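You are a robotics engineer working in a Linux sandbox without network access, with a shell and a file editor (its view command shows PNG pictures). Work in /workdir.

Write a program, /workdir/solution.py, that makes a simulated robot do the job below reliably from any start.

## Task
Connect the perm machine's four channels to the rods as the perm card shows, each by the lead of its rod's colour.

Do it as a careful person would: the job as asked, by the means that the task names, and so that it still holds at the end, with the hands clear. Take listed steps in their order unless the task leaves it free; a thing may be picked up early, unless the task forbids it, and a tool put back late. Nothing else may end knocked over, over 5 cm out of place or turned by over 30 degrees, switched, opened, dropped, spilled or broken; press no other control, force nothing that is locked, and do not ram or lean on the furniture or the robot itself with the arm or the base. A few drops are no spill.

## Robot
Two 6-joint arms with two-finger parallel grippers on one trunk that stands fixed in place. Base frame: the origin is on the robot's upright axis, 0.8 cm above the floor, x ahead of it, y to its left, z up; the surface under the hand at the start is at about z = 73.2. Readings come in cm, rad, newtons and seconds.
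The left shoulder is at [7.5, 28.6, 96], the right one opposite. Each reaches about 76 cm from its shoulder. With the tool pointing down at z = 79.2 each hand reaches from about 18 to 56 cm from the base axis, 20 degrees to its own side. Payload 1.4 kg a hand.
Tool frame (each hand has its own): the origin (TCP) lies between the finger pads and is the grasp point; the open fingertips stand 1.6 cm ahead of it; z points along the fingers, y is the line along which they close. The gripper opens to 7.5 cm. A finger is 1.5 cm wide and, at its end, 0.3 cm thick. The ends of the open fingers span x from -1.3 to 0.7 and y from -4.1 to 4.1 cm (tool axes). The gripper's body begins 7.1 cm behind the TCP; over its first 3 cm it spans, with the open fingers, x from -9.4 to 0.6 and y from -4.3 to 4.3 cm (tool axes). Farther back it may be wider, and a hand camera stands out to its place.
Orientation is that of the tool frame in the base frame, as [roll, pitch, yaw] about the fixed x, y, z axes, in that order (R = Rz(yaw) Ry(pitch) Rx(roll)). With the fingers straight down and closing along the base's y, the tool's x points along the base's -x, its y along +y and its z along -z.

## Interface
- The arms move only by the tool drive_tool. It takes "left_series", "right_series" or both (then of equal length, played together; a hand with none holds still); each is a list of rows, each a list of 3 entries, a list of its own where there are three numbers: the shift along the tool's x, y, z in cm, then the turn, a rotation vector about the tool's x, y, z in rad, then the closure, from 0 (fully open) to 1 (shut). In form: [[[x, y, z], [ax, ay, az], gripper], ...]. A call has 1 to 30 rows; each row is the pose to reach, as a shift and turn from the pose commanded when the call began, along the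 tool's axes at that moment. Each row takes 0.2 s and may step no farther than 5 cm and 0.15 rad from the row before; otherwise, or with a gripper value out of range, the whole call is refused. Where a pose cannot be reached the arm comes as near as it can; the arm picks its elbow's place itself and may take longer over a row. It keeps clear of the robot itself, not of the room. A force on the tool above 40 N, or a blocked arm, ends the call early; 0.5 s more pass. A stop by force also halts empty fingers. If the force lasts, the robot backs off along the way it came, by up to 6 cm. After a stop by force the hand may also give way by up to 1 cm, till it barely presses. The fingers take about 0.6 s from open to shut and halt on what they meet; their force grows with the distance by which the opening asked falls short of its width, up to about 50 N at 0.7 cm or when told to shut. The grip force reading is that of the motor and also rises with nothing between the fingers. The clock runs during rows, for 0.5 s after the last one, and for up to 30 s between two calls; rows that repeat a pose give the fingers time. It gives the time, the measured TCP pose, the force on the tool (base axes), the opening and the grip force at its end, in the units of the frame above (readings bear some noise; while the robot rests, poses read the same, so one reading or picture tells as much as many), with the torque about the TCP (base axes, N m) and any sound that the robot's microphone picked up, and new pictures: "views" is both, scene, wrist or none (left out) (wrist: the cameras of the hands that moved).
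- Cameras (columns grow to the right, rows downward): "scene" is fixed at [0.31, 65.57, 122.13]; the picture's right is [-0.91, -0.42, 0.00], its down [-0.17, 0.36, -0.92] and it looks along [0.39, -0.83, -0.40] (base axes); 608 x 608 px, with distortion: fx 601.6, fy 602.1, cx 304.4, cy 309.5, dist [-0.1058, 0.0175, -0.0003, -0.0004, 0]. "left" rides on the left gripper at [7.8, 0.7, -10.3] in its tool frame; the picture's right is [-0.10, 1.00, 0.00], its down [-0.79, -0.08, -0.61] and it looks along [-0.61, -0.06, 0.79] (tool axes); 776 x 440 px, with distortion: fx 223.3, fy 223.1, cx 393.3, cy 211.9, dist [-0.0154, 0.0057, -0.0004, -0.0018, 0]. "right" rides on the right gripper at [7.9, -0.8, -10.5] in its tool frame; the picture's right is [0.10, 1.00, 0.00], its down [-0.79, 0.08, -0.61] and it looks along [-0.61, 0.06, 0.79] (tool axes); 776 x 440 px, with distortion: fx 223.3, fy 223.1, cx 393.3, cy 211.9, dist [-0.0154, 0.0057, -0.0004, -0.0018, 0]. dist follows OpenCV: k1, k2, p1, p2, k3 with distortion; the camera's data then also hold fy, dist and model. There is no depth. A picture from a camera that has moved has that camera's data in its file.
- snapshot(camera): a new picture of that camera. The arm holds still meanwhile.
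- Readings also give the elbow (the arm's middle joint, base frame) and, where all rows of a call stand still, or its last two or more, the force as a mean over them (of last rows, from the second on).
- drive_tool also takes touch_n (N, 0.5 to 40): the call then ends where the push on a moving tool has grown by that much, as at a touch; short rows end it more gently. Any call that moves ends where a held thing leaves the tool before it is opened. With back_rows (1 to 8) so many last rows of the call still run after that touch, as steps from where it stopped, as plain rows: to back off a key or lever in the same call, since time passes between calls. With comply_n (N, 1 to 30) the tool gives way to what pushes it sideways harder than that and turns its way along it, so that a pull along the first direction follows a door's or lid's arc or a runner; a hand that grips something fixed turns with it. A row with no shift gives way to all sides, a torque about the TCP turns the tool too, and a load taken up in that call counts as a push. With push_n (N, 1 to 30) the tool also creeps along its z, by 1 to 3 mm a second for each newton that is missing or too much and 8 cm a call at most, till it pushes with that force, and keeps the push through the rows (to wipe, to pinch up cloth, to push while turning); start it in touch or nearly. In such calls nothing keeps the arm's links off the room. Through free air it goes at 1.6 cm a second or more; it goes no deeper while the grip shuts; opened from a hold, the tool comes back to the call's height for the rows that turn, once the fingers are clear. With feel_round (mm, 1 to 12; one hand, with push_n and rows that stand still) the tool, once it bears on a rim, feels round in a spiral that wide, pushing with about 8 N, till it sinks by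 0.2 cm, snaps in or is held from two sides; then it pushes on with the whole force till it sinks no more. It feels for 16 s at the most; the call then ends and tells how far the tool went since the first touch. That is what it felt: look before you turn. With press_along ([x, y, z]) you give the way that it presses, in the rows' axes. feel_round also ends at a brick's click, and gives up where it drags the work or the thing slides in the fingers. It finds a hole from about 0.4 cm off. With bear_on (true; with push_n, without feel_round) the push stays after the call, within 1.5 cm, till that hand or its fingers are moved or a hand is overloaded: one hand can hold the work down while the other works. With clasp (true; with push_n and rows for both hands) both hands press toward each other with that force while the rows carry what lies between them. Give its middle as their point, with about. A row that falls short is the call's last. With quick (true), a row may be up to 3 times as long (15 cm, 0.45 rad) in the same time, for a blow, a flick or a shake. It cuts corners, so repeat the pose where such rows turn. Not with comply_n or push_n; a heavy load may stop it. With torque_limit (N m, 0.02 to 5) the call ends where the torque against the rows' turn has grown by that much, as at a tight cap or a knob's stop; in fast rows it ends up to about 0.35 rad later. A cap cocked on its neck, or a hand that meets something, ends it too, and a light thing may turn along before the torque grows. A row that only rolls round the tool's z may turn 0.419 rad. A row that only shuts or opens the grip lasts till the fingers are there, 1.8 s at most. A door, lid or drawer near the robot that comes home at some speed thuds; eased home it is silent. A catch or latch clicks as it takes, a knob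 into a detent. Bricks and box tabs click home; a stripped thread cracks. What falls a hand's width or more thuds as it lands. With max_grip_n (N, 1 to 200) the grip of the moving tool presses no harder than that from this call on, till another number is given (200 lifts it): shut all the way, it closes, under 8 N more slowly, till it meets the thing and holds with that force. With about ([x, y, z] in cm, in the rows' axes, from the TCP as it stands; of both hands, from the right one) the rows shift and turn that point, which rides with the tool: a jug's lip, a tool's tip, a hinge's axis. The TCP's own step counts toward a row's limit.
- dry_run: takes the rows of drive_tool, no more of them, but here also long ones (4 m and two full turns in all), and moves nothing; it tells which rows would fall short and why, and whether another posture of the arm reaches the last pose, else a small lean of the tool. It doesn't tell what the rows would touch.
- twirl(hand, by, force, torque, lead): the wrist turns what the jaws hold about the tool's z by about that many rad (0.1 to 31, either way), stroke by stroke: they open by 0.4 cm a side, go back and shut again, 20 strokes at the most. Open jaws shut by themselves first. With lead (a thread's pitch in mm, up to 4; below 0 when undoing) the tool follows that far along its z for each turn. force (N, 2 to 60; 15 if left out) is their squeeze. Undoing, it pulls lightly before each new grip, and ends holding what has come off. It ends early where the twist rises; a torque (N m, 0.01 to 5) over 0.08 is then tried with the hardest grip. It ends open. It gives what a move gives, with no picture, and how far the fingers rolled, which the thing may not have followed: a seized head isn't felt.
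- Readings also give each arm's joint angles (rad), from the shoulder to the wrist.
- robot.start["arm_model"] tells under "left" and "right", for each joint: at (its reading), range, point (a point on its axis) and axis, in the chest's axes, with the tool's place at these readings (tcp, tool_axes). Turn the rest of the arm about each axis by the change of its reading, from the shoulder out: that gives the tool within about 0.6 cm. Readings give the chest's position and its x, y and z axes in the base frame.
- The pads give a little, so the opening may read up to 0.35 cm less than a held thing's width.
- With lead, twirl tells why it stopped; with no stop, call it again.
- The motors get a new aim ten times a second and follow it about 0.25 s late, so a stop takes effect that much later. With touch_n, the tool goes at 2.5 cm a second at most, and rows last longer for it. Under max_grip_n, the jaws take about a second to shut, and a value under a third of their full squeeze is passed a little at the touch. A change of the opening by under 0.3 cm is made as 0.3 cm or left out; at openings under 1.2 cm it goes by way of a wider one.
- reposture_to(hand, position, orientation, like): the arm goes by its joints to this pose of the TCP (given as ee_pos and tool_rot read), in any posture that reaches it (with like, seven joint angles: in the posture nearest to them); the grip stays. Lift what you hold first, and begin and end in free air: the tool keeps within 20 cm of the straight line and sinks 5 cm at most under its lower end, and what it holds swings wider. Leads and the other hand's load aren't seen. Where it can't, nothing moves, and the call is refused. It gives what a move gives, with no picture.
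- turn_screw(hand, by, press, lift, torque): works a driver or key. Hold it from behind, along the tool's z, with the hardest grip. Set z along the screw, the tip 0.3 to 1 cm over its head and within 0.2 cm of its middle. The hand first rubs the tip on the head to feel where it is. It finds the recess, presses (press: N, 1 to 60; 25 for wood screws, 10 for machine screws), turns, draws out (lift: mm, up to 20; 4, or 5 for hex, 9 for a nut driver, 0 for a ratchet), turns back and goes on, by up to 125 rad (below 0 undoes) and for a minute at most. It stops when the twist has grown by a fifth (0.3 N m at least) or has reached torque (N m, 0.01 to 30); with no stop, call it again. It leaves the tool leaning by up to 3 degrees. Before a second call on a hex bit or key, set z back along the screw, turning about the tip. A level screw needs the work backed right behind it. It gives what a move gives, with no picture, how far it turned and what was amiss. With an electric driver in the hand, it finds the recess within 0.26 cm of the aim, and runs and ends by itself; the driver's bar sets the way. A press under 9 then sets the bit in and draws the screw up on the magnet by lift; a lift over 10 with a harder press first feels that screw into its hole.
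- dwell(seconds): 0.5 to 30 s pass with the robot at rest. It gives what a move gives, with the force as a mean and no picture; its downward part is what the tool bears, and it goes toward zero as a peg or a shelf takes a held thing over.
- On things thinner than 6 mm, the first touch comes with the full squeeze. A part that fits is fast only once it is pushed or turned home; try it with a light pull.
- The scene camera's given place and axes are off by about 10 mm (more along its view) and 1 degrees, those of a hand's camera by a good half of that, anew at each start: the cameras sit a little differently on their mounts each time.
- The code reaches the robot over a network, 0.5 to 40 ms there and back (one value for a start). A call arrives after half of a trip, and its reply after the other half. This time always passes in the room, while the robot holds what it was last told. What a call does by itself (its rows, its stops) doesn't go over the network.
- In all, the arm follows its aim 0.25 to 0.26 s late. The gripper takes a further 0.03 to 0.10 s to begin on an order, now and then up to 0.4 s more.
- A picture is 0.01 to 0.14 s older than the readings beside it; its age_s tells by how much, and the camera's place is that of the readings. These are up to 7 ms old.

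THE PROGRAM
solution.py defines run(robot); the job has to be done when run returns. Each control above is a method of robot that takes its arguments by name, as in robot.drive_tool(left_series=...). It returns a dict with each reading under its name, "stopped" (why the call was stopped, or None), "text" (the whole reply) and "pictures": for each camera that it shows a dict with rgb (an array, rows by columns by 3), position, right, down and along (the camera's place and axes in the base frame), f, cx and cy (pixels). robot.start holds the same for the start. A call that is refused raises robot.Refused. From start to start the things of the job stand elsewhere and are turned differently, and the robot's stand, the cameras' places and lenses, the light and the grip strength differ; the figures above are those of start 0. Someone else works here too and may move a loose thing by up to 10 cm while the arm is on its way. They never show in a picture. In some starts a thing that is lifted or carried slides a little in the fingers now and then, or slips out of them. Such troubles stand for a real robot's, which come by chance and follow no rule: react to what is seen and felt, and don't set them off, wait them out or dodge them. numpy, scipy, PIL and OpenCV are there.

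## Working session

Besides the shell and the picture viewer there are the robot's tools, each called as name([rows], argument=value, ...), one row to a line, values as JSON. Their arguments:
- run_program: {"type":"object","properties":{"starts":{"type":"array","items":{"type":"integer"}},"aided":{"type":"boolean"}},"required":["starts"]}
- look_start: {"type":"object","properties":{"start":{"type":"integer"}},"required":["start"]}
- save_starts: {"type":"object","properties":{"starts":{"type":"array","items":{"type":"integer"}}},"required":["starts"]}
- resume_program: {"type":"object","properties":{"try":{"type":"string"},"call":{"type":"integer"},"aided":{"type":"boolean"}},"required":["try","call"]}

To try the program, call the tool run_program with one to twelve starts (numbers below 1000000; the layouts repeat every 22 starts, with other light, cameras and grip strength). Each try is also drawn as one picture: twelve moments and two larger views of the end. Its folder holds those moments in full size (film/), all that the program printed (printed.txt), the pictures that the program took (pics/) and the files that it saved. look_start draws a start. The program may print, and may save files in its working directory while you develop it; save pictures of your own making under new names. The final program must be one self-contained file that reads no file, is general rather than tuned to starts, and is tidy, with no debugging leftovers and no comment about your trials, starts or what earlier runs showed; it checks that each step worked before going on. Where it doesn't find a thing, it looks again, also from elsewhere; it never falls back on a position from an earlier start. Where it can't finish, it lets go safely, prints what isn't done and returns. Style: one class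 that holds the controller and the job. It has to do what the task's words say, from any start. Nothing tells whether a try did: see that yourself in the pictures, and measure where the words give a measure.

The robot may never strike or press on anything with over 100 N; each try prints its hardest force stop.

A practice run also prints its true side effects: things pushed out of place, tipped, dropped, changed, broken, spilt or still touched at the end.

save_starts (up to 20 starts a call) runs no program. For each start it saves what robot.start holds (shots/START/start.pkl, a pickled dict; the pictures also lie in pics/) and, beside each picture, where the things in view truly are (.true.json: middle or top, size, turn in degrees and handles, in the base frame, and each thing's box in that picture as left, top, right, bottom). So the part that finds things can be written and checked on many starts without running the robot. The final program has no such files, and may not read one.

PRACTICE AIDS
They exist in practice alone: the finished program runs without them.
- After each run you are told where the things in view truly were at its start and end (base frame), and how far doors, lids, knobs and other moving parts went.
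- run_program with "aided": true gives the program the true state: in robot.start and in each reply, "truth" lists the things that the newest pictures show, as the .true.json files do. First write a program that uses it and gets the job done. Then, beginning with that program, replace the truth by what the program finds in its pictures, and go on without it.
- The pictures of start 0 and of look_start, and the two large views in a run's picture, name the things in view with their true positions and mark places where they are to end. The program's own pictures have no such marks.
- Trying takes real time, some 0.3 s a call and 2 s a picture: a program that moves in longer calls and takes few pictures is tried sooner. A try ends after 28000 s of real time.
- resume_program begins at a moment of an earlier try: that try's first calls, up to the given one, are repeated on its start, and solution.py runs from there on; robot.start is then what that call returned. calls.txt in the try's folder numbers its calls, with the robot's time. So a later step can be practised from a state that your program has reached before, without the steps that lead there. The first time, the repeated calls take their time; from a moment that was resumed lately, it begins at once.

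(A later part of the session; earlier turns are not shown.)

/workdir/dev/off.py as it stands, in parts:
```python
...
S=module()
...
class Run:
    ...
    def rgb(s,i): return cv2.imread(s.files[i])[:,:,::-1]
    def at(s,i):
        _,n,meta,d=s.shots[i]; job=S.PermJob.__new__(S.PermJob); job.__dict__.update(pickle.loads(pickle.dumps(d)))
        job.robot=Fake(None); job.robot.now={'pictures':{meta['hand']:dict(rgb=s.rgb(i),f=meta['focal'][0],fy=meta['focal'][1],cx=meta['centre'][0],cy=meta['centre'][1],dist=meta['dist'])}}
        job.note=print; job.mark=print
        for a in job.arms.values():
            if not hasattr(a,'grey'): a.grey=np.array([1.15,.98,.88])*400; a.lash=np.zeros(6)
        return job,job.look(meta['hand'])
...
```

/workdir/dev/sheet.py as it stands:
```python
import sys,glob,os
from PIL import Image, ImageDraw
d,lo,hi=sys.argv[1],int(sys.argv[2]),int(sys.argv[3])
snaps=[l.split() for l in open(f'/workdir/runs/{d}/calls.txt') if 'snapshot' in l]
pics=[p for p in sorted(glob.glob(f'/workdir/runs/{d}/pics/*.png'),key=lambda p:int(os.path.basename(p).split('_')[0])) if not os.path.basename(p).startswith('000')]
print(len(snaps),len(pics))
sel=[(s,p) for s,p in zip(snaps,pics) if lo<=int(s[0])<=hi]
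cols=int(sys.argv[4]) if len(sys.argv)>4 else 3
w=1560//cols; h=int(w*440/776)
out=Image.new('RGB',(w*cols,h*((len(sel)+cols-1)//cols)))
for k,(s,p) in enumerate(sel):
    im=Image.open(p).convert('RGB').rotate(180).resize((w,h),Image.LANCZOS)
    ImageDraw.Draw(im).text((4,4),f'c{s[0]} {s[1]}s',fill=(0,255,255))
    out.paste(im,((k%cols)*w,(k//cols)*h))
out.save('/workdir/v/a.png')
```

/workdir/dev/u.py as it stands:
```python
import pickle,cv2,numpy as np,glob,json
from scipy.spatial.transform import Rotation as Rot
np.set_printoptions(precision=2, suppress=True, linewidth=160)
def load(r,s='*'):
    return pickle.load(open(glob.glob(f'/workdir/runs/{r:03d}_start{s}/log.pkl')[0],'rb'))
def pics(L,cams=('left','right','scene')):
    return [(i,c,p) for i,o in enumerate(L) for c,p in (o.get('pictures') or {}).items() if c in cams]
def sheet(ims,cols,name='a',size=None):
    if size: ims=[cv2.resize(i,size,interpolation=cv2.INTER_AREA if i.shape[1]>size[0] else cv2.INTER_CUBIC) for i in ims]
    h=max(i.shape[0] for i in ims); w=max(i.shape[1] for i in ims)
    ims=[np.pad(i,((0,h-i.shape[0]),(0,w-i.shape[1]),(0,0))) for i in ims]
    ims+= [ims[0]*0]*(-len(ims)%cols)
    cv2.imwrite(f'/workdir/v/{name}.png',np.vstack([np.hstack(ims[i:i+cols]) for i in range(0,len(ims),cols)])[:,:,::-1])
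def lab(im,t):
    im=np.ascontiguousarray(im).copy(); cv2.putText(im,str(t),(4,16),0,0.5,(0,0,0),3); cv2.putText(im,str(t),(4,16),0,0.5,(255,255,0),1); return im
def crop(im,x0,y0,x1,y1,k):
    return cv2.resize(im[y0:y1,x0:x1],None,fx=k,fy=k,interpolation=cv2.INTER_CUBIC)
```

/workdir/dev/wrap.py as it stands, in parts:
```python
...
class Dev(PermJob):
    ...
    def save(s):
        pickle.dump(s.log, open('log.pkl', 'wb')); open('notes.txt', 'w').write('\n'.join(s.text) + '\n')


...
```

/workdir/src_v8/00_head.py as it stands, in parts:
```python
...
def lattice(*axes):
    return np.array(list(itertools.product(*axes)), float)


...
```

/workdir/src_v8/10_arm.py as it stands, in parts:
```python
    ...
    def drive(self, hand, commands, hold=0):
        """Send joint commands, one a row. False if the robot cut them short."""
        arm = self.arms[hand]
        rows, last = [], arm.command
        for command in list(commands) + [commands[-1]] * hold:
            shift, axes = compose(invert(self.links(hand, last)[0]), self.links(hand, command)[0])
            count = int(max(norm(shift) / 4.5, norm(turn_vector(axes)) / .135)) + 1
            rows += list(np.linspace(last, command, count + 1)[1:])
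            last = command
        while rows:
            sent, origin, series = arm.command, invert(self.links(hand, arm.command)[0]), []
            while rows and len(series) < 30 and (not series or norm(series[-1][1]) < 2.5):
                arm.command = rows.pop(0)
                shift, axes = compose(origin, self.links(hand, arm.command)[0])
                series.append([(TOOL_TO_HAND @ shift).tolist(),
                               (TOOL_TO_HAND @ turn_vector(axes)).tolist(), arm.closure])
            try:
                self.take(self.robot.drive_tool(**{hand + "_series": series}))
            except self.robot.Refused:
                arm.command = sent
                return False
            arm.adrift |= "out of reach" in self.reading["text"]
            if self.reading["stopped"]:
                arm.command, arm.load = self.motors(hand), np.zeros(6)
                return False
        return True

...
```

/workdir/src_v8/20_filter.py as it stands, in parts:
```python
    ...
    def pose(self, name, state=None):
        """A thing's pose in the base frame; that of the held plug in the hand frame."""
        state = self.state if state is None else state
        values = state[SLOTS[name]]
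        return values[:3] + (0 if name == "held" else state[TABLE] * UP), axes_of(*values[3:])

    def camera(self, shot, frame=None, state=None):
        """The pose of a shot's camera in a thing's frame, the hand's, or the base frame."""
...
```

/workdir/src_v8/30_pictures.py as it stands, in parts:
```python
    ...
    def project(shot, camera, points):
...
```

run_program(starts=[484,485,486,487,488,489,490,491,492,493,494])

```text
start 484: the program ran to its end; ended at 616 s after 324 calls; force stops 1, the hardest at 40 N; side effects: none; picture: runs/047_start484/film.png
truly, at the start (base frame, cm): red lead middle [31.9, -18.0, 74.9]; red plug middle [28.3, 5.0, 75.3], turned -171.0 degrees; red plug middle [35.2, -41.0, 75.3], turned -171.0 degrees; blue lead middle [33.8, -3.5, 74.9]; blue plug middle [30.8, 19.6, 75.3], turned -173.0 degrees; blue plug middle [36.6, -26.6, 75.3], turned -173.0 degrees; yellow lead middle [45.5, -21.0, 74.9]; yellow plug middle [38.6, 1.2, 75.3], turned -163.0 degrees; yellow plug middle [52.3, -43.3, 75.3], turned -163.0 degrees; green lead middle [40.8, -8.8, 74.9]; green plug middle [37.8, 14.3, 75.3], turned -173.0 degrees; green plug middle [43.4, -32.0, 75.3], turned -173.0 degrees; perm rod holder middle [54.0, -22.1, 78.0], turned -85.0 degrees; perm machine middle [52.7, 3.3, 80.4], turned -81.0 degrees
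truly, at the end (base frame, cm): red lead middle [26.4, 6.7, 69.4]; red plug middle [21.9, 8.3, 49.3], turned -104.0 degrees; red plug middle [41.7, 0.3, 75.7], turned -94.0 degrees; blue lead middle [26.0, -0.6, 75.1]; blue plug middle [31.2, 13.1, 75.3], turned 124.0 degrees; blue plug middle [38.9, -11.5, 78.8], turned -157.0 degrees; yellow lead middle [34.1, 1.5, 76.7]; yellow plug middle [46.0, -0.3, 78.8], turned 99.0 degrees; yellow plug middle [35.2, 13.2, 75.6], turned 0.0 degrees; green lead middle [35.7, 0.9, 76.5]; green plug middle [45.2, 4.4, 78.8], turned 99.0 degrees; green plug middle [47.7, -7.8, 78.8], turned -154.0 degrees; perm rod holder middle [43.9, -17.2, 77.9], turned -157.0 degrees
Stopped: the holder can't be found again.
Not done: the blue lead isn't plugged into the machine.
Not done: the yellow lead isn't plugged into the holder.
Not done: the red lead isn't plugged into the machine.
Not sure: a plug may not be quite home.

start 485: the program ran to its end; ended at 1271 s after 662 calls; force stops 0; side effects: none; picture: runs/047_start485/film.png
truly, at the start (base frame, cm): red lead middle [28.6, -1.0, 73.6]; red plug middle [24.9, 22.0, 74.0], turned -171.0 degrees; red plug middle [32.2, -24.1, 74.0], turned -171.0 degrees; blue lead middle [34.0, -4.5, 73.6]; blue plug middle [30.3, 18.5, 74.0], turned -171.0 degrees; blue plug middle [37.4, -27.5, 74.0], turned -171.0 degrees; yellow lead middle [44.7, -15.7, 73.7]; yellow plug middle [36.9, 6.0, 74.0], turned -155.0 degrees; yellow plug middle [53.1, -37.1, 74.0], turned -160.0 degrees; green lead middle [39.3, 1.2, 73.6]; green plug middle [33.6, 23.6, 74.0], turned -160.0 degrees; green plug middle [45.0, -21.3, 74.2], turned -161.0 degrees; perm machine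 middle [52.9, 7.7, 79.2], turned -83.0 degrees; perm rod holder middle [56.0, -17.1, 76.7], turned -83.0 degrees
truly, at the end (base frame, cm): red lead middle [35.7, -7.8, 75.2]; red plug middle [46.8, -0.3, 77.5], turned 97.0 degrees; red plug middle [48.5, -15.6, 77.5], turned -83.0 degrees; blue lead middle [39.0, -4.1, 76.4]; blue plug middle [45.0, 14.0, 77.5], turned 98.0 degrees; blue plug middle [49.1, -20.3, 77.5], turned -84.0 degrees; yellow lead middle [38.3, -11.2, 75.3]; yellow plug middle [46.2, 4.5, 77.5], turned 97.0 degrees; yellow plug middle [49.7, -25.1, 77.5], turned -83.0 degrees; green lead middle [35.4, -2.1, 75.0]; green plug middle [45.6, 9.2, 77.5], turned 97.0 degrees; green plug middle [47.9, -10.8, 77.5], turned -83.0 degrees
The blue lead: another lead came up with the plug.
The blue lead: the fingers didn't shut on the cord alone.
The blue lead: the fingers didn't shut on the cord alone.
The blue lead: the cord isn't where it was.
The blue lead: the fingers didn't shut on the cord alone.
The blue lead: the cord isn't where it was.
The blue lead: the fingers didn't shut on the cord alone.
Done: the four channels are connected to the rods as the card shows.

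start 486: the program ran to its end; ended at 679 s after 375 calls; force stops 0; side effects: none; picture: runs/047_start486/film.png
truly, at the start (base frame, cm): red lead middle [37.6, -15.9, 73.7]; red plug middle [40.0, 7.2, 74.1], turned 174.0 degrees; red plug middle [35.0, -39.1, 74.1], turned 174.0 degrees; blue lead middle [46.6, 1.0, 73.7]; blue plug middle [53.3, 23.3, 74.1], turned 164.0 degrees; blue plug middle [39.8, -21.2, 74.1], turned 164.0 degrees; yellow lead middle [44.5, -1.3, 73.8]; yellow plug middle [45.7, 20.9, 74.1], turned 154.0 degrees; yellow plug middle [45.5, -23.7, 74.1], turned 164.0 degrees; green lead middle [47.9, -9.1, 73.7]; green plug middle [47.1, 14.0, 74.1], turned -172.0 degrees; green plug middle [46.8, -32.4, 74.1], turned 179.0 degrees; perm rod holder middle [58.9, -23.6, 76.7], turned -92.0 degrees; perm machine middle [62.4, 0.7, 79.2], turned -90.0 degrees
truly, at the end (base frame, cm): red lead middle [42.7, -12.7, 75.4]; red plug middle [55.2, -6.4, 77.6], turned 89.0 degrees; red plug middle [54.4, -20.5, 77.6], turned -95.0 degrees; blue lead middle [46.8, -8.7, 75.2]; blue plug middle [55.3, 8.0, 77.6], turned 90.0 degrees; blue plug middle [53.9, -25.3, 77.6], turned -96.0 degrees; yellow lead middle [45.2, -13.6, 75.5]; yellow plug middle [55.2, -1.6, 77.6], turned 89.0 degrees; yellow plug middle [53.5, -30.1, 77.6], turned -96.0 degrees; green lead middle [43.4, -6.0, 75.2]; green plug middle [55.3, 3.2, 77.6], turned 90.0 degrees; green plug middle [54.8, -15.7, 77.6], turned -95.0 degrees
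Done: the four channels are connected to the rods as the card shows.

start 487: the program ran to its end; ended at 869 s after 473 calls; force stops 0; side effects: none; picture: runs/047_start487/film.png
truly, at the start (base frame, cm): red lead middle [35.3, -5.0, 74.5]; red plug middle [33.9, 17.6, 74.7], turned -160.0 degrees; red plug middle [33.2, -28.1, 74.7], turned -178.0 degrees; blue lead middle [33.0, 10.1, 74.3]; blue plug middle [30.5, 33.0, 74.7], turned -174.0 degrees; blue plug middle [35.5, -12.7, 74.7], turned 176.0 degrees; yellow lead middle [37.5, 1.1, 74.3]; yellow plug middle [35.4, 24.3, 74.7], turned -175.0 degrees; yellow plug middle [39.3, -22.1, 74.7], turned -175.0 degrees; green lead middle [44.4, 2.0, 74.3]; green plug middle [42.2, 25.2, 74.7], turned -175.0 degrees; green plug middle [46.3, -21.3, 74.7], turned -175.0 degrees; perm machine middle [55.5, 8.2, 79.9], turned -90.0 degrees; perm rod holder middle [56.4, -15.2, 77.4], turned -91.0 degrees
truly, at the end (base frame, cm): red lead middle [37.2, -6.6, 76.0]; red plug middle [48.7, 1.1, 78.2], turned 90.0 degrees; red plug middle [49.8, -13.1, 78.2], turned -89.0 degrees; blue lead middle [40.8, -1.1, 76.5]; blue plug middle [48.8, 15.5, 78.2], turned 90.0 degrees; blue plug middle [49.9, -17.9, 78.2], turned -90.0 degrees; yellow lead middle [40.0, -7.2, 75.9]; yellow plug middle [48.6, 6.0, 78.2], turned 89.0 degrees; yellow plug middle [50.0, -22.7, 78.2], turned -90.0 degrees; green lead middle [38.3, -1.6, 76.1]; green plug middle [48.8, 10.7, 78.2], turned 90.0 degrees; green plug middle [49.7, -8.3, 78.2], turned -89.0 degrees
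Done: the four channels are connected to the rods as the card shows.

start 488: the program ran to its end; ended at 938 s after 509 calls; force stops 0; side effects: none; picture: runs/047_start488/film.png
truly, at the start (base frame, cm): red lead middle [34.8, -2.5, 75.2]; red plug middle [32.2, 20.5, 75.6], turned -170.0 degrees; red plug middle [36.2, -25.8, 75.5], turned -175.0 degrees; blue lead middle [33.8, 14.3, 75.1]; blue plug middle [36.2, 37.5, 75.5], turned 173.0 degrees; blue plug middle [31.0, -8.8, 75.5], turned 174.0 degrees; yellow lead middle [40.0, 6.3, 75.1]; yellow plug middle [37.8, 29.5, 75.5], turned -175.0 degrees; yellow plug middle [42.0, -16.9, 75.5], turned -175.0 degrees; green lead middle [45.8, 9.8, 75.1]; green plug middle [44.5, 33.0, 75.5], turned -177.0 degrees; green plug middle [46.9, -13.5, 75.5], turned -177.0 degrees; perm machine middle [54.8, 20.2, 80.7], turned -82.0 degrees; perm rod holder middle [55.7, -5.8, 78.2], turned -93.0 degrees
truly, at the end (base frame, cm): red lead middle [37.5, 3.9, 76.6]; red plug middle [48.6, 12.5, 79.0], turned 96.0 degrees; red plug middle [50.0, -4.0, 79.0], turned -88.0 degrees; blue lead middle [40.9, 8.3, 78.1]; blue plug middle [47.0, 26.7, 79.1], turned 97.0 degrees; blue plug middle [50.2, -8.8, 79.0], turned -89.0 degrees; yellow lead middle [39.8, 1.5, 77.4]; yellow plug middle [48.1, 17.2, 79.0], turned 97.0 degrees; yellow plug middle [50.3, -13.6, 79.0], turned -88.0 degrees; green lead middle [37.3, 9.7, 76.9]; green plug middle [47.5, 22.0, 79.0], turned 96.0 degrees; green plug middle [49.8, 0.8, 79.0], turned -88.0 degrees; perm machine middle [55.0, 20.4, 80.7], turned -84.0 degrees
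The yellow lead: the fingers didn't shut on the plug alone.
The yellow lead: another lead came up with the plug.
Done: the four channels are connected to the rods as the card shows.

start 489: the program ran to its end; ended at 1164 s after 649 calls; force stops 1, the hardest at 40 N; side effects: none; picture: runs/047_start489/film.png
truly, at the start (base frame, cm): red lead middle [36.1, -5.5, 74.2]; red plug middle [32.1, 17.5, 74.6], turned -170.0 degrees; red plug middle [39.8, -28.5, 74.6], turned -170.0 degrees; blue lead middle [38.1, 10.3, 74.2]; blue plug middle [39.5, 33.6, 74.6], turned 178.0 degrees; blue plug middle [35.9, -12.9, 74.6], turned 176.0 degrees; yellow lead middle [43.3, -5.0, 74.2]; yellow plug middle [41.1, 18.2, 74.6], turned -175.0 degrees; yellow plug middle [45.3, -28.2, 74.6], turned -175.0 degrees; green lead middle [44.7, 10.0, 74.2]; green plug middle [43.6, 33.2, 74.6], turned -177.0 degrees; green plug middle [45.7, -13.3, 74.6], turned -177.0 degrees; perm machine middle [55.5, 15.8, 79.7], turned -85.0 degrees; perm rod holder middle [54.3, -9.8, 77.2], turned -87.0 degrees
truly, at the end (base frame, cm): red lead middle [37.2, 0.0, 75.9]; red plug middle [48.9, 8.0, 78.1], turned 95.0 degrees; red plug middle [49.7, -7.1, 78.1], turned -89.0 degrees; blue lead middle [40.4, 4.7, 76.4]; blue plug middle [47.7, 22.3, 78.1], turned 96.0 degrees; blue plug middle [49.9, -11.9, 78.1], turned -90.0 degrees; yellow lead middle [39.4, -2.6, 75.7]; yellow plug middle [48.5, 12.7, 78.1], turned 95.0 degrees; yellow plug middle [49.9, -16.7, 78.1], turned -90.0 degrees; green lead middle [37.7, 8.4, 75.7]; green plug middle [48.1, 17.5, 78.1], turned 96.0 degrees; green plug middle [49.6, -2.3, 78.1], turned -89.0 degrees
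The green lead: the plug didn't go home.
Done: the four channels are connected to the rods as the card shows.

start 490: the program ran to its end; ended at 1161 s after 609 calls; force stops 0; side effects: none; picture: runs/047_start490/film.png
truly, at the start (base frame, cm): red lead middle [40.9, -14.2, 75.2]; red plug middle [31.9, 6.4, 75.6], turned -138.0 degrees; red plug middle [43.7, -37.1, 75.5], turned -174.0 degrees; blue lead middle [36.1, 7.7, 75.1]; blue plug middle [32.4, 30.7, 75.5], turned -171.0 degrees; blue plug middle [39.6, -15.4, 75.5], turned -171.0 degrees; yellow lead middle [41.3, -2.4, 75.1]; yellow plug middle [36.5, 20.2, 75.5], turned -172.0 degrees; yellow plug middle [44.5, -24.7, 75.5], turned 170.0 degrees; green lead middle [46.9, 1.9, 75.1]; green plug middle [46.4, 25.2, 75.5], turned -179.0 degrees; green plug middle [47.1, -21.4, 75.5], turned -179.0 degrees; perm machine middle [54.3, 10.7, 80.7], turned -82.0 degrees
truly, at the end (base frame, cm): red lead middle [44.6, -4.1, 78.9]; red plug middle [49.6, 3.0, 79.0], turned 96.0 degrees; red plug middle [51.7, -12.8, 79.0], turned 77.0 degrees; blue lead middle [42.2, -1.1, 77.2]; blue plug middle [48.0, 17.2, 79.1], turned 97.0 degrees; blue plug middle [52.2, -17.5, 79.0], turned -85.0 degrees; yellow lead middle [41.8, -8.4, 76.8]; yellow plug middle [49.2, 7.7, 79.0], turned 97.0 degrees; yellow plug middle [52.8, -22.4, 79.0], turned -83.0 degrees; green lead middle [39.1, 4.0, 76.9]; green plug middle [48.6, 12.5, 79.0], turned 96.0 degrees; green plug middle [51.1, -8.1, 79.0], turned -83.0 degrees
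The yellow lead: something is in the hand's way.
The green lead: the plug doesn't show between the fingers.
Done: the four channels are connected to the rods as the card shows.

start 491: the program ran to its end; ended at 705 s after 380 calls; force stops 0; side effects: none; picture: runs/047_start491/film.png
truly, at the start (base frame, cm): red lead middle [31.2, -16.1, 74.6]; red plug middle [30.8, 7.2, 75.0], turned -179.0 degrees; red plug middle [31.4, -39.4, 75.0], turned -179.0 degrees; blue lead middle [37.7, -2.2, 74.6]; blue plug middle [39.4, 21.1, 75.0], turned 176.0 degrees; blue plug middle [35.7, -25.4, 75.0], turned 176.0 degrees; yellow lead middle [44.5, -2.3, 74.6]; yellow plug middle [50.0, 20.4, 75.0], turned 169.0 degrees; yellow plug middle [40.3, -25.1, 75.0], turned 179.0 degrees; green lead middle [44.8, 1.7, 74.7]; green plug middle [42.8, 24.8, 75.0], turned 180.0 degrees; green plug middle [45.3, -21.2, 75.0], turned 167.0 degrees; perm machine middle [54.2, 2.1, 80.2], turned -91.0 degrees; perm rod holder middle [54.5, -22.5, 77.7], turned -87.0 degrees
truly, at the end (base frame, cm): red lead middle [36.4, -13.2, 76.4]; red plug middle [48.6, -6.4, 78.5], turned 95.0 degrees; red plug middle [48.6, -19.7, 78.5], turned -91.0 degrees; blue lead middle [39.1, -8.5, 76.2]; blue plug middle [47.4, 8.0, 78.5], turned 95.0 degrees; blue plug middle [48.5, -24.5, 78.6], turned -91.0 degrees; yellow lead middle [38.2, -14.0, 76.6]; yellow plug middle [48.2, -1.6, 78.5], turned 95.0 degrees; yellow plug middle [48.4, -29.3, 78.5], turned 15.0 degrees; green lead middle [37.3, -9.2, 76.4]; green plug middle [47.7, 3.2, 78.5], turned 95.0 degrees; green plug middle [48.7, -14.9, 78.5], turned -91.0 degrees; perm rod holder middle [55.8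, -22.3, 77.7], turned -91.0 degrees
Done: the four channels are connected to the rods as the card shows.

start 492: the program ran to its end; ended at 719 s after 405 calls; force stops 0; side effects: none; picture: runs/047_start492/film.png
truly, at the start (base frame, cm): red lead middle [35.3, 12.7, 73.7]; red plug middle [32.3, 35.8, 74.2], turned -173.0 degrees; red plug middle [38.1, -10.4, 74.2], turned -173.0 degrees; blue lead middle [45.2, 19.3, 74.0]; blue plug middle [45.7, 42.4, 74.2], turned 180.0 degrees; blue plug middle [44.6, -3.8, 74.2], turned 175.0 degrees; yellow lead middle [45.1, 8.6, 73.9]; yellow plug middle [44.0, 31.5, 74.2], turned -171.0 degrees; yellow plug middle [46.5, -14.4, 74.2], turned -179.0 degrees; green lead middle [45.3, 15.5, 73.9]; green plug middle [41.3, 38.4, 74.2], turned -174.0 degrees; green plug middle [49.5, -7.3, 74.2], turned -169.0 degrees; perm machine middle [58.5, 22.8, 79.3], turned -77.0 degrees
truly, at the end (base frame, cm): red lead middle [42.3, 4.7, 75.5]; red plug middle [53.1, 14.2, 77.7], turned 103.0 degrees; red plug middle [55.4, -1.0, 77.7], turned -83.0 degrees; blue lead middle [45.1, 9.9, 75.3]; blue plug middle [49.9, 28.3, 77.7], turned 103.0 degrees; blue plug middle [56.0, -5.7, 77.7], turned -84.0 degrees; yellow lead middle [46.2, 4.0, 75.2]; yellow plug middle [52.0, 18.9, 77.7], turned 103.0 degrees; yellow plug middle [56.6, -10.5, 77.7], turned -83.0 degrees; green lead middle [42.8, 9.6, 75.4]; green plug middle [50.9, 23.6, 77.7], turned 103.0 degrees; green plug middle [54.8, 3.8, 77.7], turned -83.0 degrees; perm machine middle [58.5, 22.8, 79.3], turned -77.0 degrees
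Done: the four channels are connected to the rods as the card shows.

start 493: the program ran to its end; ended at 703 s after 390 calls; force stops 0; side effects: none; picture: runs/047_start493/film.png
truly, at the start (base frame, cm): red lead middle [36.5, -10.9, 73.3]; red plug middle [37.0, 12.4, 73.8], turned 178.0 degrees; red plug middle [35.5, -34.2, 73.8], turned 177.0 degrees; blue lead middle [34.0, -1.9, 73.3]; blue plug middle [33.2, 21.4, 73.8], turned -176.0 degrees; blue plug middle [33.7, -25.2, 73.8], turned 179.0 degrees; yellow lead middle [39.2, 2.9, 73.3]; yellow plug middle [38.1, 26.1, 73.8], turned -177.0 degrees; yellow plug middle [40.1, -20.4, 73.8], turned -177.0 degrees; green lead middle [44.2, -1.2, 73.3]; green plug middle [42.4, 22.0, 73.8], turned -176.0 degrees; green plug middle [45.9, -24.5, 73.8], turned -176.0 degrees; perm rod holder middle [56.3, -19.9, 76.4], turned -98.0 degrees; perm machine middle [57.5, 4.3, 78.9], turned -87.0 degrees
truly, at the end (base frame, cm): red lead middle [38.7, -10.8, 75.0]; red plug middle [50.7, -3.2, 77.2], turned 93.0 degrees; red plug middle [50.8, -17.9, 77.2], turned -92.0 degrees; blue lead middle [41.7, -6.0, 76.0]; blue plug middle [50.0, 11.1, 77.2], turned 94.0 degrees; blue plug middle [50.7, -22.7, 77.2], turned -93.0 degrees; yellow lead middle [40.7, -11.6, 75.3]; yellow plug middle [50.5, 1.5, 77.2], turned 93.0 degrees; yellow plug middle [50.5, -27.5, 77.3], turned 100.0 degrees; green lead middle [40.1, -6.5, 75.1]; green plug middle [50.2, 6.3, 77.2], turned 93.0 degrees; green plug middle [51.1, -13.1, 77.3], turned -92.0 degrees
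The blue lead: the plug lies badly in the fingers.
Done: the four channels are connected to the rods as the card shows.

start 494: the program ran to its end; ended at 817 s after 449 calls; force stops 0; side effects: none; picture: runs/047_start494/film.png
truly, at the start (base frame, cm): red lead middle [37.5, -19.3, 74.5]; red plug middle [35.3, 3.9, 74.9], turned -174.0 degrees; red plug middle [39.6, -42.4, 74.9], turned -175.0 degrees; blue lead middle [42.9, -3.2, 74.8]; blue plug middle [43.6, 19.8, 74.9], turned 168.0 degrees; blue plug middle [47.6, -25.7, 75.0], turned -163.0 degrees; yellow lead middle [41.5, -10.4, 74.6]; yellow plug middle [44.0, 12.4, 74.9], turned -175.0 degrees; yellow plug middle [37.7, -33.2, 75.0], turned 173.0 degrees; green lead middle [46.6, -1.2, 74.5]; green plug middle [47.3, 22.1, 74.9], turned 178.0 degrees; green plug middle [45.7, -24.5, 74.9], turned 177.0 degrees; perm rod holder middle [58.1, -23.5, 77.6], turned -94.0 degrees; perm machine middle [58.1, -0.3, 80.1], turned -88.0 degrees
truly, at the end (base frame, cm): red lead middle [39.4, -14.1, 76.0]; red plug middle [51.8, -8.1, 78.4], turned 94.0 degrees; red plug middle [51.1, -20.6, 78.4], turned -94.0 degrees; blue lead middle [41.7, -9.4, 75.9]; blue plug middle [50.8, 6.2, 78.4], turned 94.0 degrees; blue plug middle [50.8, -25.3, 78.4], turned -94.0 degrees; yellow lead middle [43.7, -16.9, 76.2]; yellow plug middle [51.4, -3.3, 78.4], turned 94.0 degrees; yellow plug middle [50.4, -30.1, 78.5], turned -95.0 degrees; green lead middle [43.9, -11.3, 76.4]; green plug middle [51.1, 1.4, 78.4], turned 94.0 degrees; green plug middle [51.5, -15.8, 78.4], turned -95.0 degrees; perm rod holder middle [58.2, -23.5, 77.6], turned -94.0 degrees
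The green lead: the plug can't be taken as it lies.
Done: the four channels are connected to the rods as the card shows.
```

```bash
cd /workdir; grep -v "drive_tool$\|snapshot$" runs/047_start484/calls.txt; tail -62 runs/047_start484/calls.txt | tr '\n' ';' | sed 's/drive_tool/d/g; s/snapshot/S/g; s/ s / /g'; echo; for r in 043_start440 047_start489; do echo $r; grep -v "drive_tool$\|snapshot$" runs/$r/calls.txt; done; python dev/sheet.py 047_start484 262 312 4
```

```text
263 474.6 d;264 474.6 S;265 477.9 d;266 477.9 S;267 481.2 d;268 481.2 S;269 484.5 d;270 484.5 S;271 486.6 d;272 488.5 d;273 489.6 d;274 491.4 d;275 492.9 d;276 497.9 d;277 497.9 S;278 501.8 d;279 501.8 S;280 506.0 d;281 506.0 S;282 510.3 d;283 510.3 S;284 516.0 d;285 516.0 S;286 519.4 d;287 524.8 d;288 524.8 S;289 530.0 d;290 530.0 S;291 536.7 d;292 536.7 S;293 542.0 d;294 542.0 S;295 544.3 d;296 544.4 S;297 546.9 d;298 548.2 d;299 550.4 d;300 551.1 d;301 552.4 d;302 553.8 d;303 555.5 d;304 557.1 d;305 557.2 S;306 563.5 d;307 567.1 d;308 569.2 d;309 571.4 d;310 572.9 d;311 574.5 d;312 581.2 d;313 583.6 d;314 583.6 S;315 589.7 d;316 594.5 d;317 594.5 S;318 599.6 d;319 599.6 S;320 605.9 d;321 606.0 S;322 611.0 d;323 611.0 S;324 615.7 d;
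043_start440
047_start489
110 110
```

View /workdir/v/a.png

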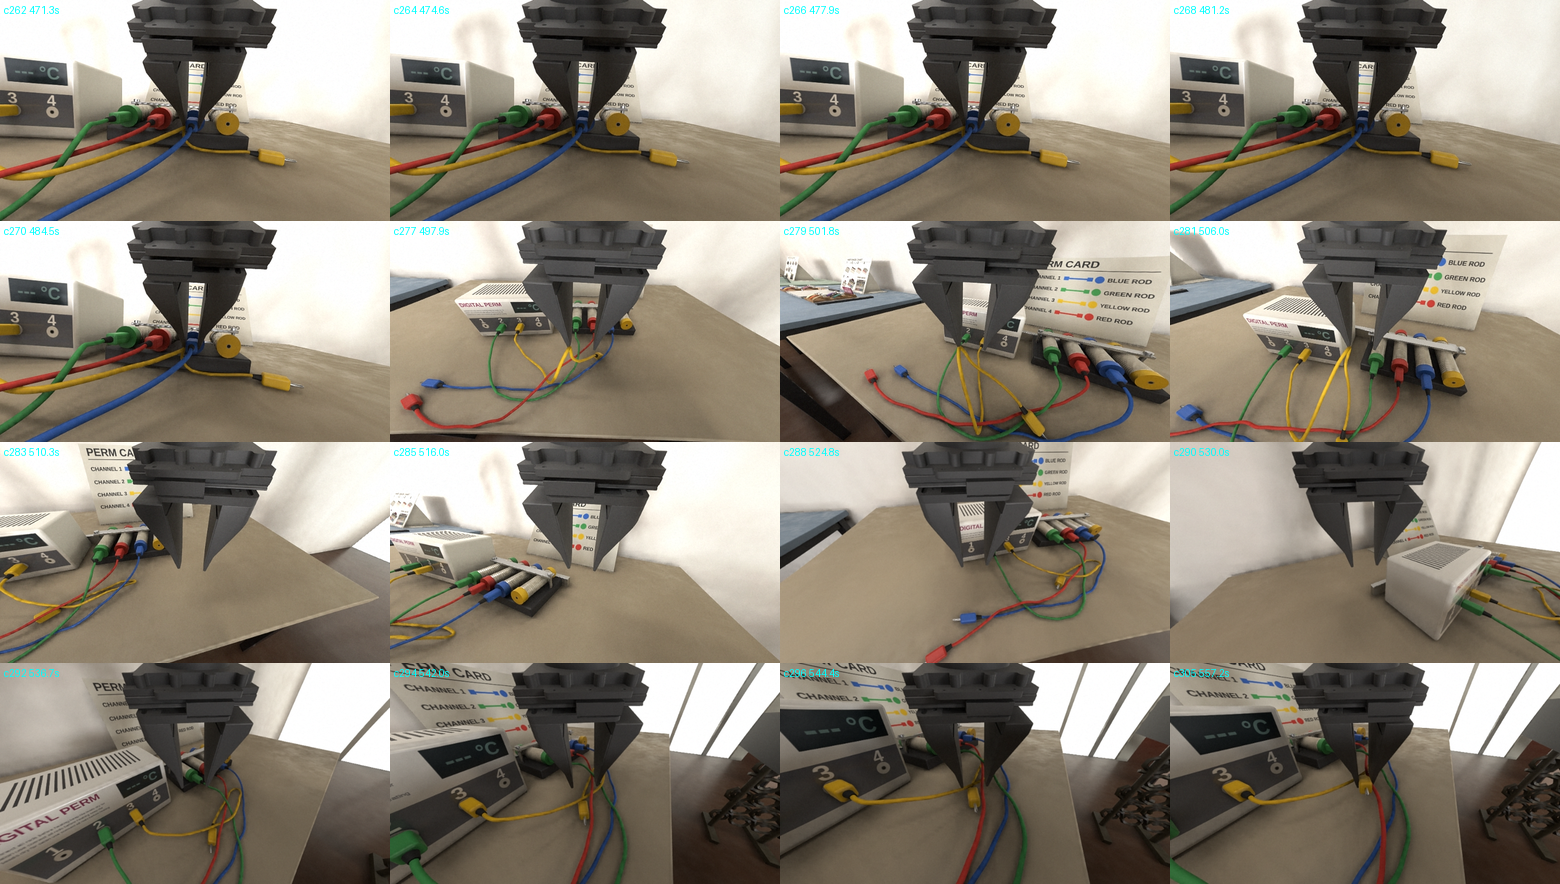

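```bash
cd /workdir; cat > dev/pick.py <<'E'
import sys,glob,os
from PIL import Image, ImageDraw
d=sys.argv[1]; cols=int(sys.argv[2]); want=sys.argv[3:]
snaps=[l.split() for l in open(f'/workdir/runs/{d}/calls.txt') if 'snapshot' in l]
pics=[p for p in sorted(glob.glob(f'/workdir/runs/{d}/pics/*.png'),key=lambda p:int(os.path.basename(p).split('_')[0])) if not os.path.basename(p).startswith('000')]
by={s[0]:p for s,p in zip(snaps,pics)}
w=1560//cols; h=int(w*440/776)
out=Image.new('RGB',(w*cols,h*((len(want)+cols-1)//cols)))
for k,c in enumerate(want):
    n=min(by,key=lambda x:abs(int(x)-int(c.rstrip('z'))))
    im=Image.open(by[n]).convert('RGB').rotate(180)
    if c.endswith('z'): im=im.crop((250,180,520,333))
    im=im.resize((w,h),Image.LANCZOS)
    ImageDraw.Draw(im).text((4,4),f'c{n}',fill=(255,0,255))
    out.paste(im,((k%cols)*w,(k//cols)*h))
out.save('/workdir/v/a.png')
E
awk '$1>225 && $1<262 && /snapshot/{printf "%s ",$1}' runs/047_start484/calls.txt; python dev/pick.py 047_start484 4 232 234 236 238 246 246z 250 252 277z 279z 296z 305z 314 317 319 321
```

```text
230 232 234 236 243 246 248 250 252 254 257 260 
```

View /workdir/v/a.png

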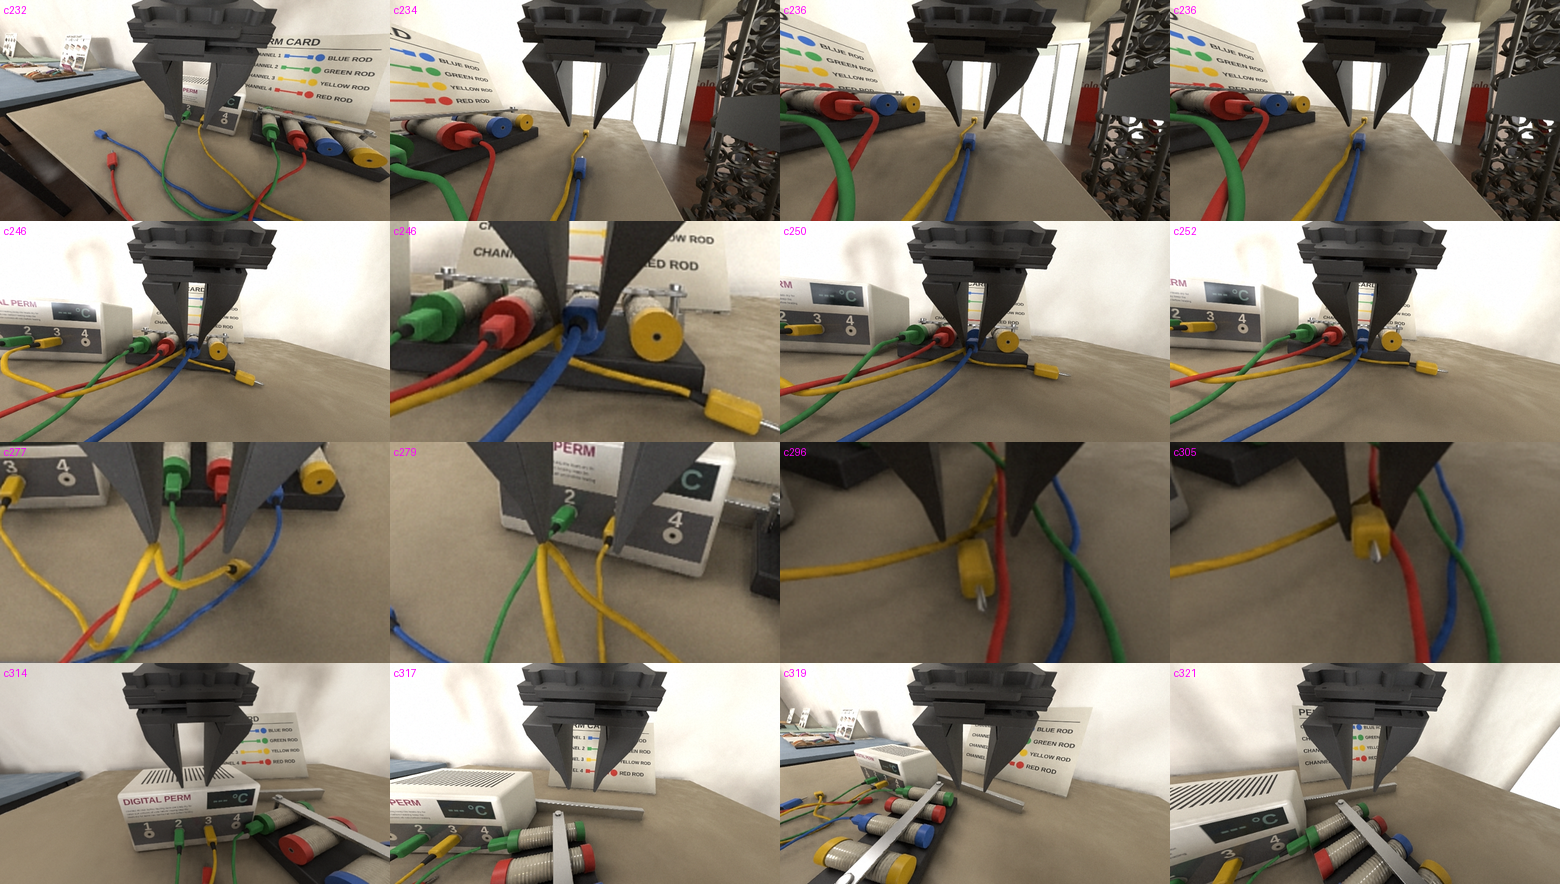

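```bash
cd /workdir/dev; cat > caught.py <<'E'
from off import *
import re
from multiprocessing import Pool
def tipmask(job,shot):
    tips=S.lattice((-.9,.9),(-1.4,1.4),(-2.3,-.8))
    m=np.zeros(shot.rgb.shape[:2],np.uint8)
    cv2.fillConvexPoly(m,cv2.convexHull(np.int32(job.project(shot,job.camera(shot,'hand'),tips).round())),1)
    return {c:(shot.masks[c]>.5)&(m>0) for c in S.COLOURS if c!=job.colour}
def one(d):
    r,st=d.split('/')[-2].split('_start'); R=Run(int(r),st); out=[]
    notes=open(R.dir+'/notes.txt').read().splitlines()
    by={}
    for i,e in enumerate(R.shots): by.setdefault(len(e[3]['attempts']),[]).append(i)
    for k,idx in by.items():
        if not k: continue
        step=R.shots[idx[0]][3]['attempts'][-1][0]
        if getattr(step,'tow',None) or len(idx)<3 or step.plug.pose[0][2]>R.shots[idx[0]][3]['state'][S.TABLE]+3.5: continue
        c0,c1=R.shots[idx[0]][1],R.shots[idx[-1]][1]
        ns=[(int(m[1]),l) for l in notes if (m:=re.match(r'\[c(\d+)',l)) and c0<=int(m[1])<=c1]
        w=[c for c,l in ns if '] width' in l]; b=[float(l.split()[-2]) for c,l in ns if 'finger place' in l]
        if not w or not b: continue
        ws=[(e[2][step.hand+'_width'],round(e[2][step.hand+'_finger_force'])) for e in R.moves if w[0]-3<=e[1]<=w[0]]
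        held=[i for i in idx if R.shots[i][3]['holding']]
        px=-1;col=''
        if held:
            job,shot=R.at(held[0]); t=tipmask(job,shot); col=max(t,key=lambda c:t[c].sum()); px=int(t[col].sum())
        z=[l.split('settle')[1] for c,l in ns if 'settle' in l and c<=w[0]]
        out.append(dict(r=int(r),st=st,i=held[0] if held else idx[2],blocked=b[0],ws=ws,px=px,col=col,way=step.way,z=z[-1] if z else ''))
    return out
ds=[d for d in sorted(glob.glob('/workdir/runs/*/log.pkl')) if int(d.split('/')[-2][:3]) in (27,32,38,40,41,42,45)]
with Pool(2) as p: res=sum(p.map(one,ds),[])
pickle.dump(res,open('/tmp/caught.pkl','wb'))
print(len(res),'picks; blocked',sum(x['blocked']>=.04 for x in res),'foreign at tips',sum(x['px']>15 for x in res),'both',sum(x['px']>15 and x['blocked']>=.04 for x in res))
sel=[x for x in res if x['blocked']>=.04 and (x['px']>15 or x['px']<0)]
ims=[]
for x in sel[:24]:
    print(x['r'],x['st'],x['i'],x['blocked'],x['px'],x['col'],x['way'][:2],x['ws'],x['z'])
    ims.append(lab(crop(np.ascontiguousarray(Run(x['r'],x['st']).rgb(x['i'])[::-1,::-1]),318,190,448,320,2),f"{x['r']}/{x['st']} {x['i']}"))
sheet(ims,6,'a')
print([x['ws'] for x in res[-3:]])
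E
python caught.py | cut -c1-170
```

```text
688 picks; blocked 102 foreign at tips 119 both 43
27 109 135 0.22 40 blue (0, True) [(2.67, 0), (2.67, 0), (1.3, 55)]  [ 0.05 -0.    0.04]
27 131 86 0.2 23 green (0, False) [(2.7, 0), (2.7, 0), (1.32, 55)]  [ 0.08  0.06 -0.14]
27 131 142 0.13 94 yellow (45, False) [(2.7, 0), (2.7, 0), (2.7, 0), (1.3, 55)]  [0.03 0.27 0.07]
27 72 26 0.08 42 green (45, False) [(2.71, 0), (2.71, 0), (1.25, 59)]  [-0.2   0.07  0.1 ]
27 76 15 0.46 32 yellow (35, False) [(2.72, 0), (2.72, 0), (2.72, 0), (1.29, 57)]  [-0.01  0.23  0.07]
27 76 23 0.06 72 yellow (35, False) [(2.69, 0), (2.69, 0), (1.26, 57)]  [-0.03 -0.06  0.04]
27 80 26 0.21 38 blue (45, False) [(2.7, 0), (2.7, 0), (1.3, 54)]  [-0.04 -0.07  0.1 ]
32 310 23 0.24 33 yellow (45, False) [(2.01, 0), (1.71, 0), (1.35, 7), (1.32, 56)]  [-0.09  0.01  0.  ]
32 314 30 0.1 64 blue (45, False) [(2.02, 0), (1.58, 0), (1.37, 12), (1.3, 59)]  [-0.1  -0.13 -0.09]
32 318 53 0.13 57 green (45, False) [(2.0, 0), (1.71, 0), (1.36, 7), (1.3, 56)]  [-0.01  0.02 -0.12]
32 325 83 0.24 52 yellow (45, False) [(2.01, 0), (1.61, 0), (1.36, 8), (1.3, 51)]  [-0.16 -0.12 -0.14]
32 326 32 0.25 82 yellow (0, False) [(2.01, 0), (1.61, 0), (1.38, 9), (1.32, 52)]  [-0.09 -0.15 -0.1 ]
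32 328 16 0.15 53 blue (35, True) [(2.02, 0), (1.65, 0), (1.36, 6), (1.32, 51)]  [ 0.01 -0.28 -0.04]
32 328 24 0.05 19 red (0, False) [(2.0, 0), (1.61, 0), (1.34, 22), (1.32, 50)]  [ 0.02 -0.15 -0.01]
32 329 137 0.16 46 blue (0, False) [(2.05, 0), (1.65, 0), (1.36, 7), (1.3, 55)]  [ 0.01 -0.07  0.  ]
38 352 31 0.23 42 yellow (0, True) [(2.0, 0), (1.61, 0), (1.38, 8), (1.3, 50)]  [ 0.09  0.12 -0.04]
38 353 17 0.17 45 yellow (0, True) [(2.0, 0), (1.59, 0), (1.37, 12), (1.33, 57)]  [0.01 0.05 0.14]
38 353 22 0.28 93 green (45, False) [(2.0, 0), (1.63, 0), (1.33, 8), (1.29, 57)]  [-0.13  0.19 -0.04]
38 360 56 0.11 36 yellow (45, False) [(1.99, 0), (1.69, 0), (1.33, 7), (1.3, 55)]  [0.13 0.1  0.13]
38 373 42 0.05 102 red (45, False) [(2.0, 0), (1.6, 0), (1.35, 7), (1.3, 55)]  [ 0.07 -0.26  0.01]
38 373 93 0.14 52 blue (0, True) [(2.0, 0), (1.7, 0), (1.35, 14), (1.32, 55)]  [-0.05 -0.02  0.  ]
40 11 16 0.22 -1  (0, True) [(2.0, 0), (1.66, 4), (1.59, 25), (1.59, 60)]  [ 0.03 -0.16  0.14]
40 11 24 0.17 -1  (20, False) [(2.08, 0), (1.64, 13), (1.61, 29), (1.59, 60)]  [-0.01  0.17 -0.04]
40 11 46 0.07 124 blue (45, False) [(2.03, 0), (1.64, 0), (1.38, 8), (1.3, 59)]  [-0.31  0.6  -0.41]
[[(2.02, 0), (1.63, 1), (1.39, 7), (1.32, 51)], [(2.0, 0), (1.61, 0), (1.39, 8), (1.32, 49)], [(2.0, 1), (1.61, 0), (1.39, 8), (1.32, 50)]]
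```

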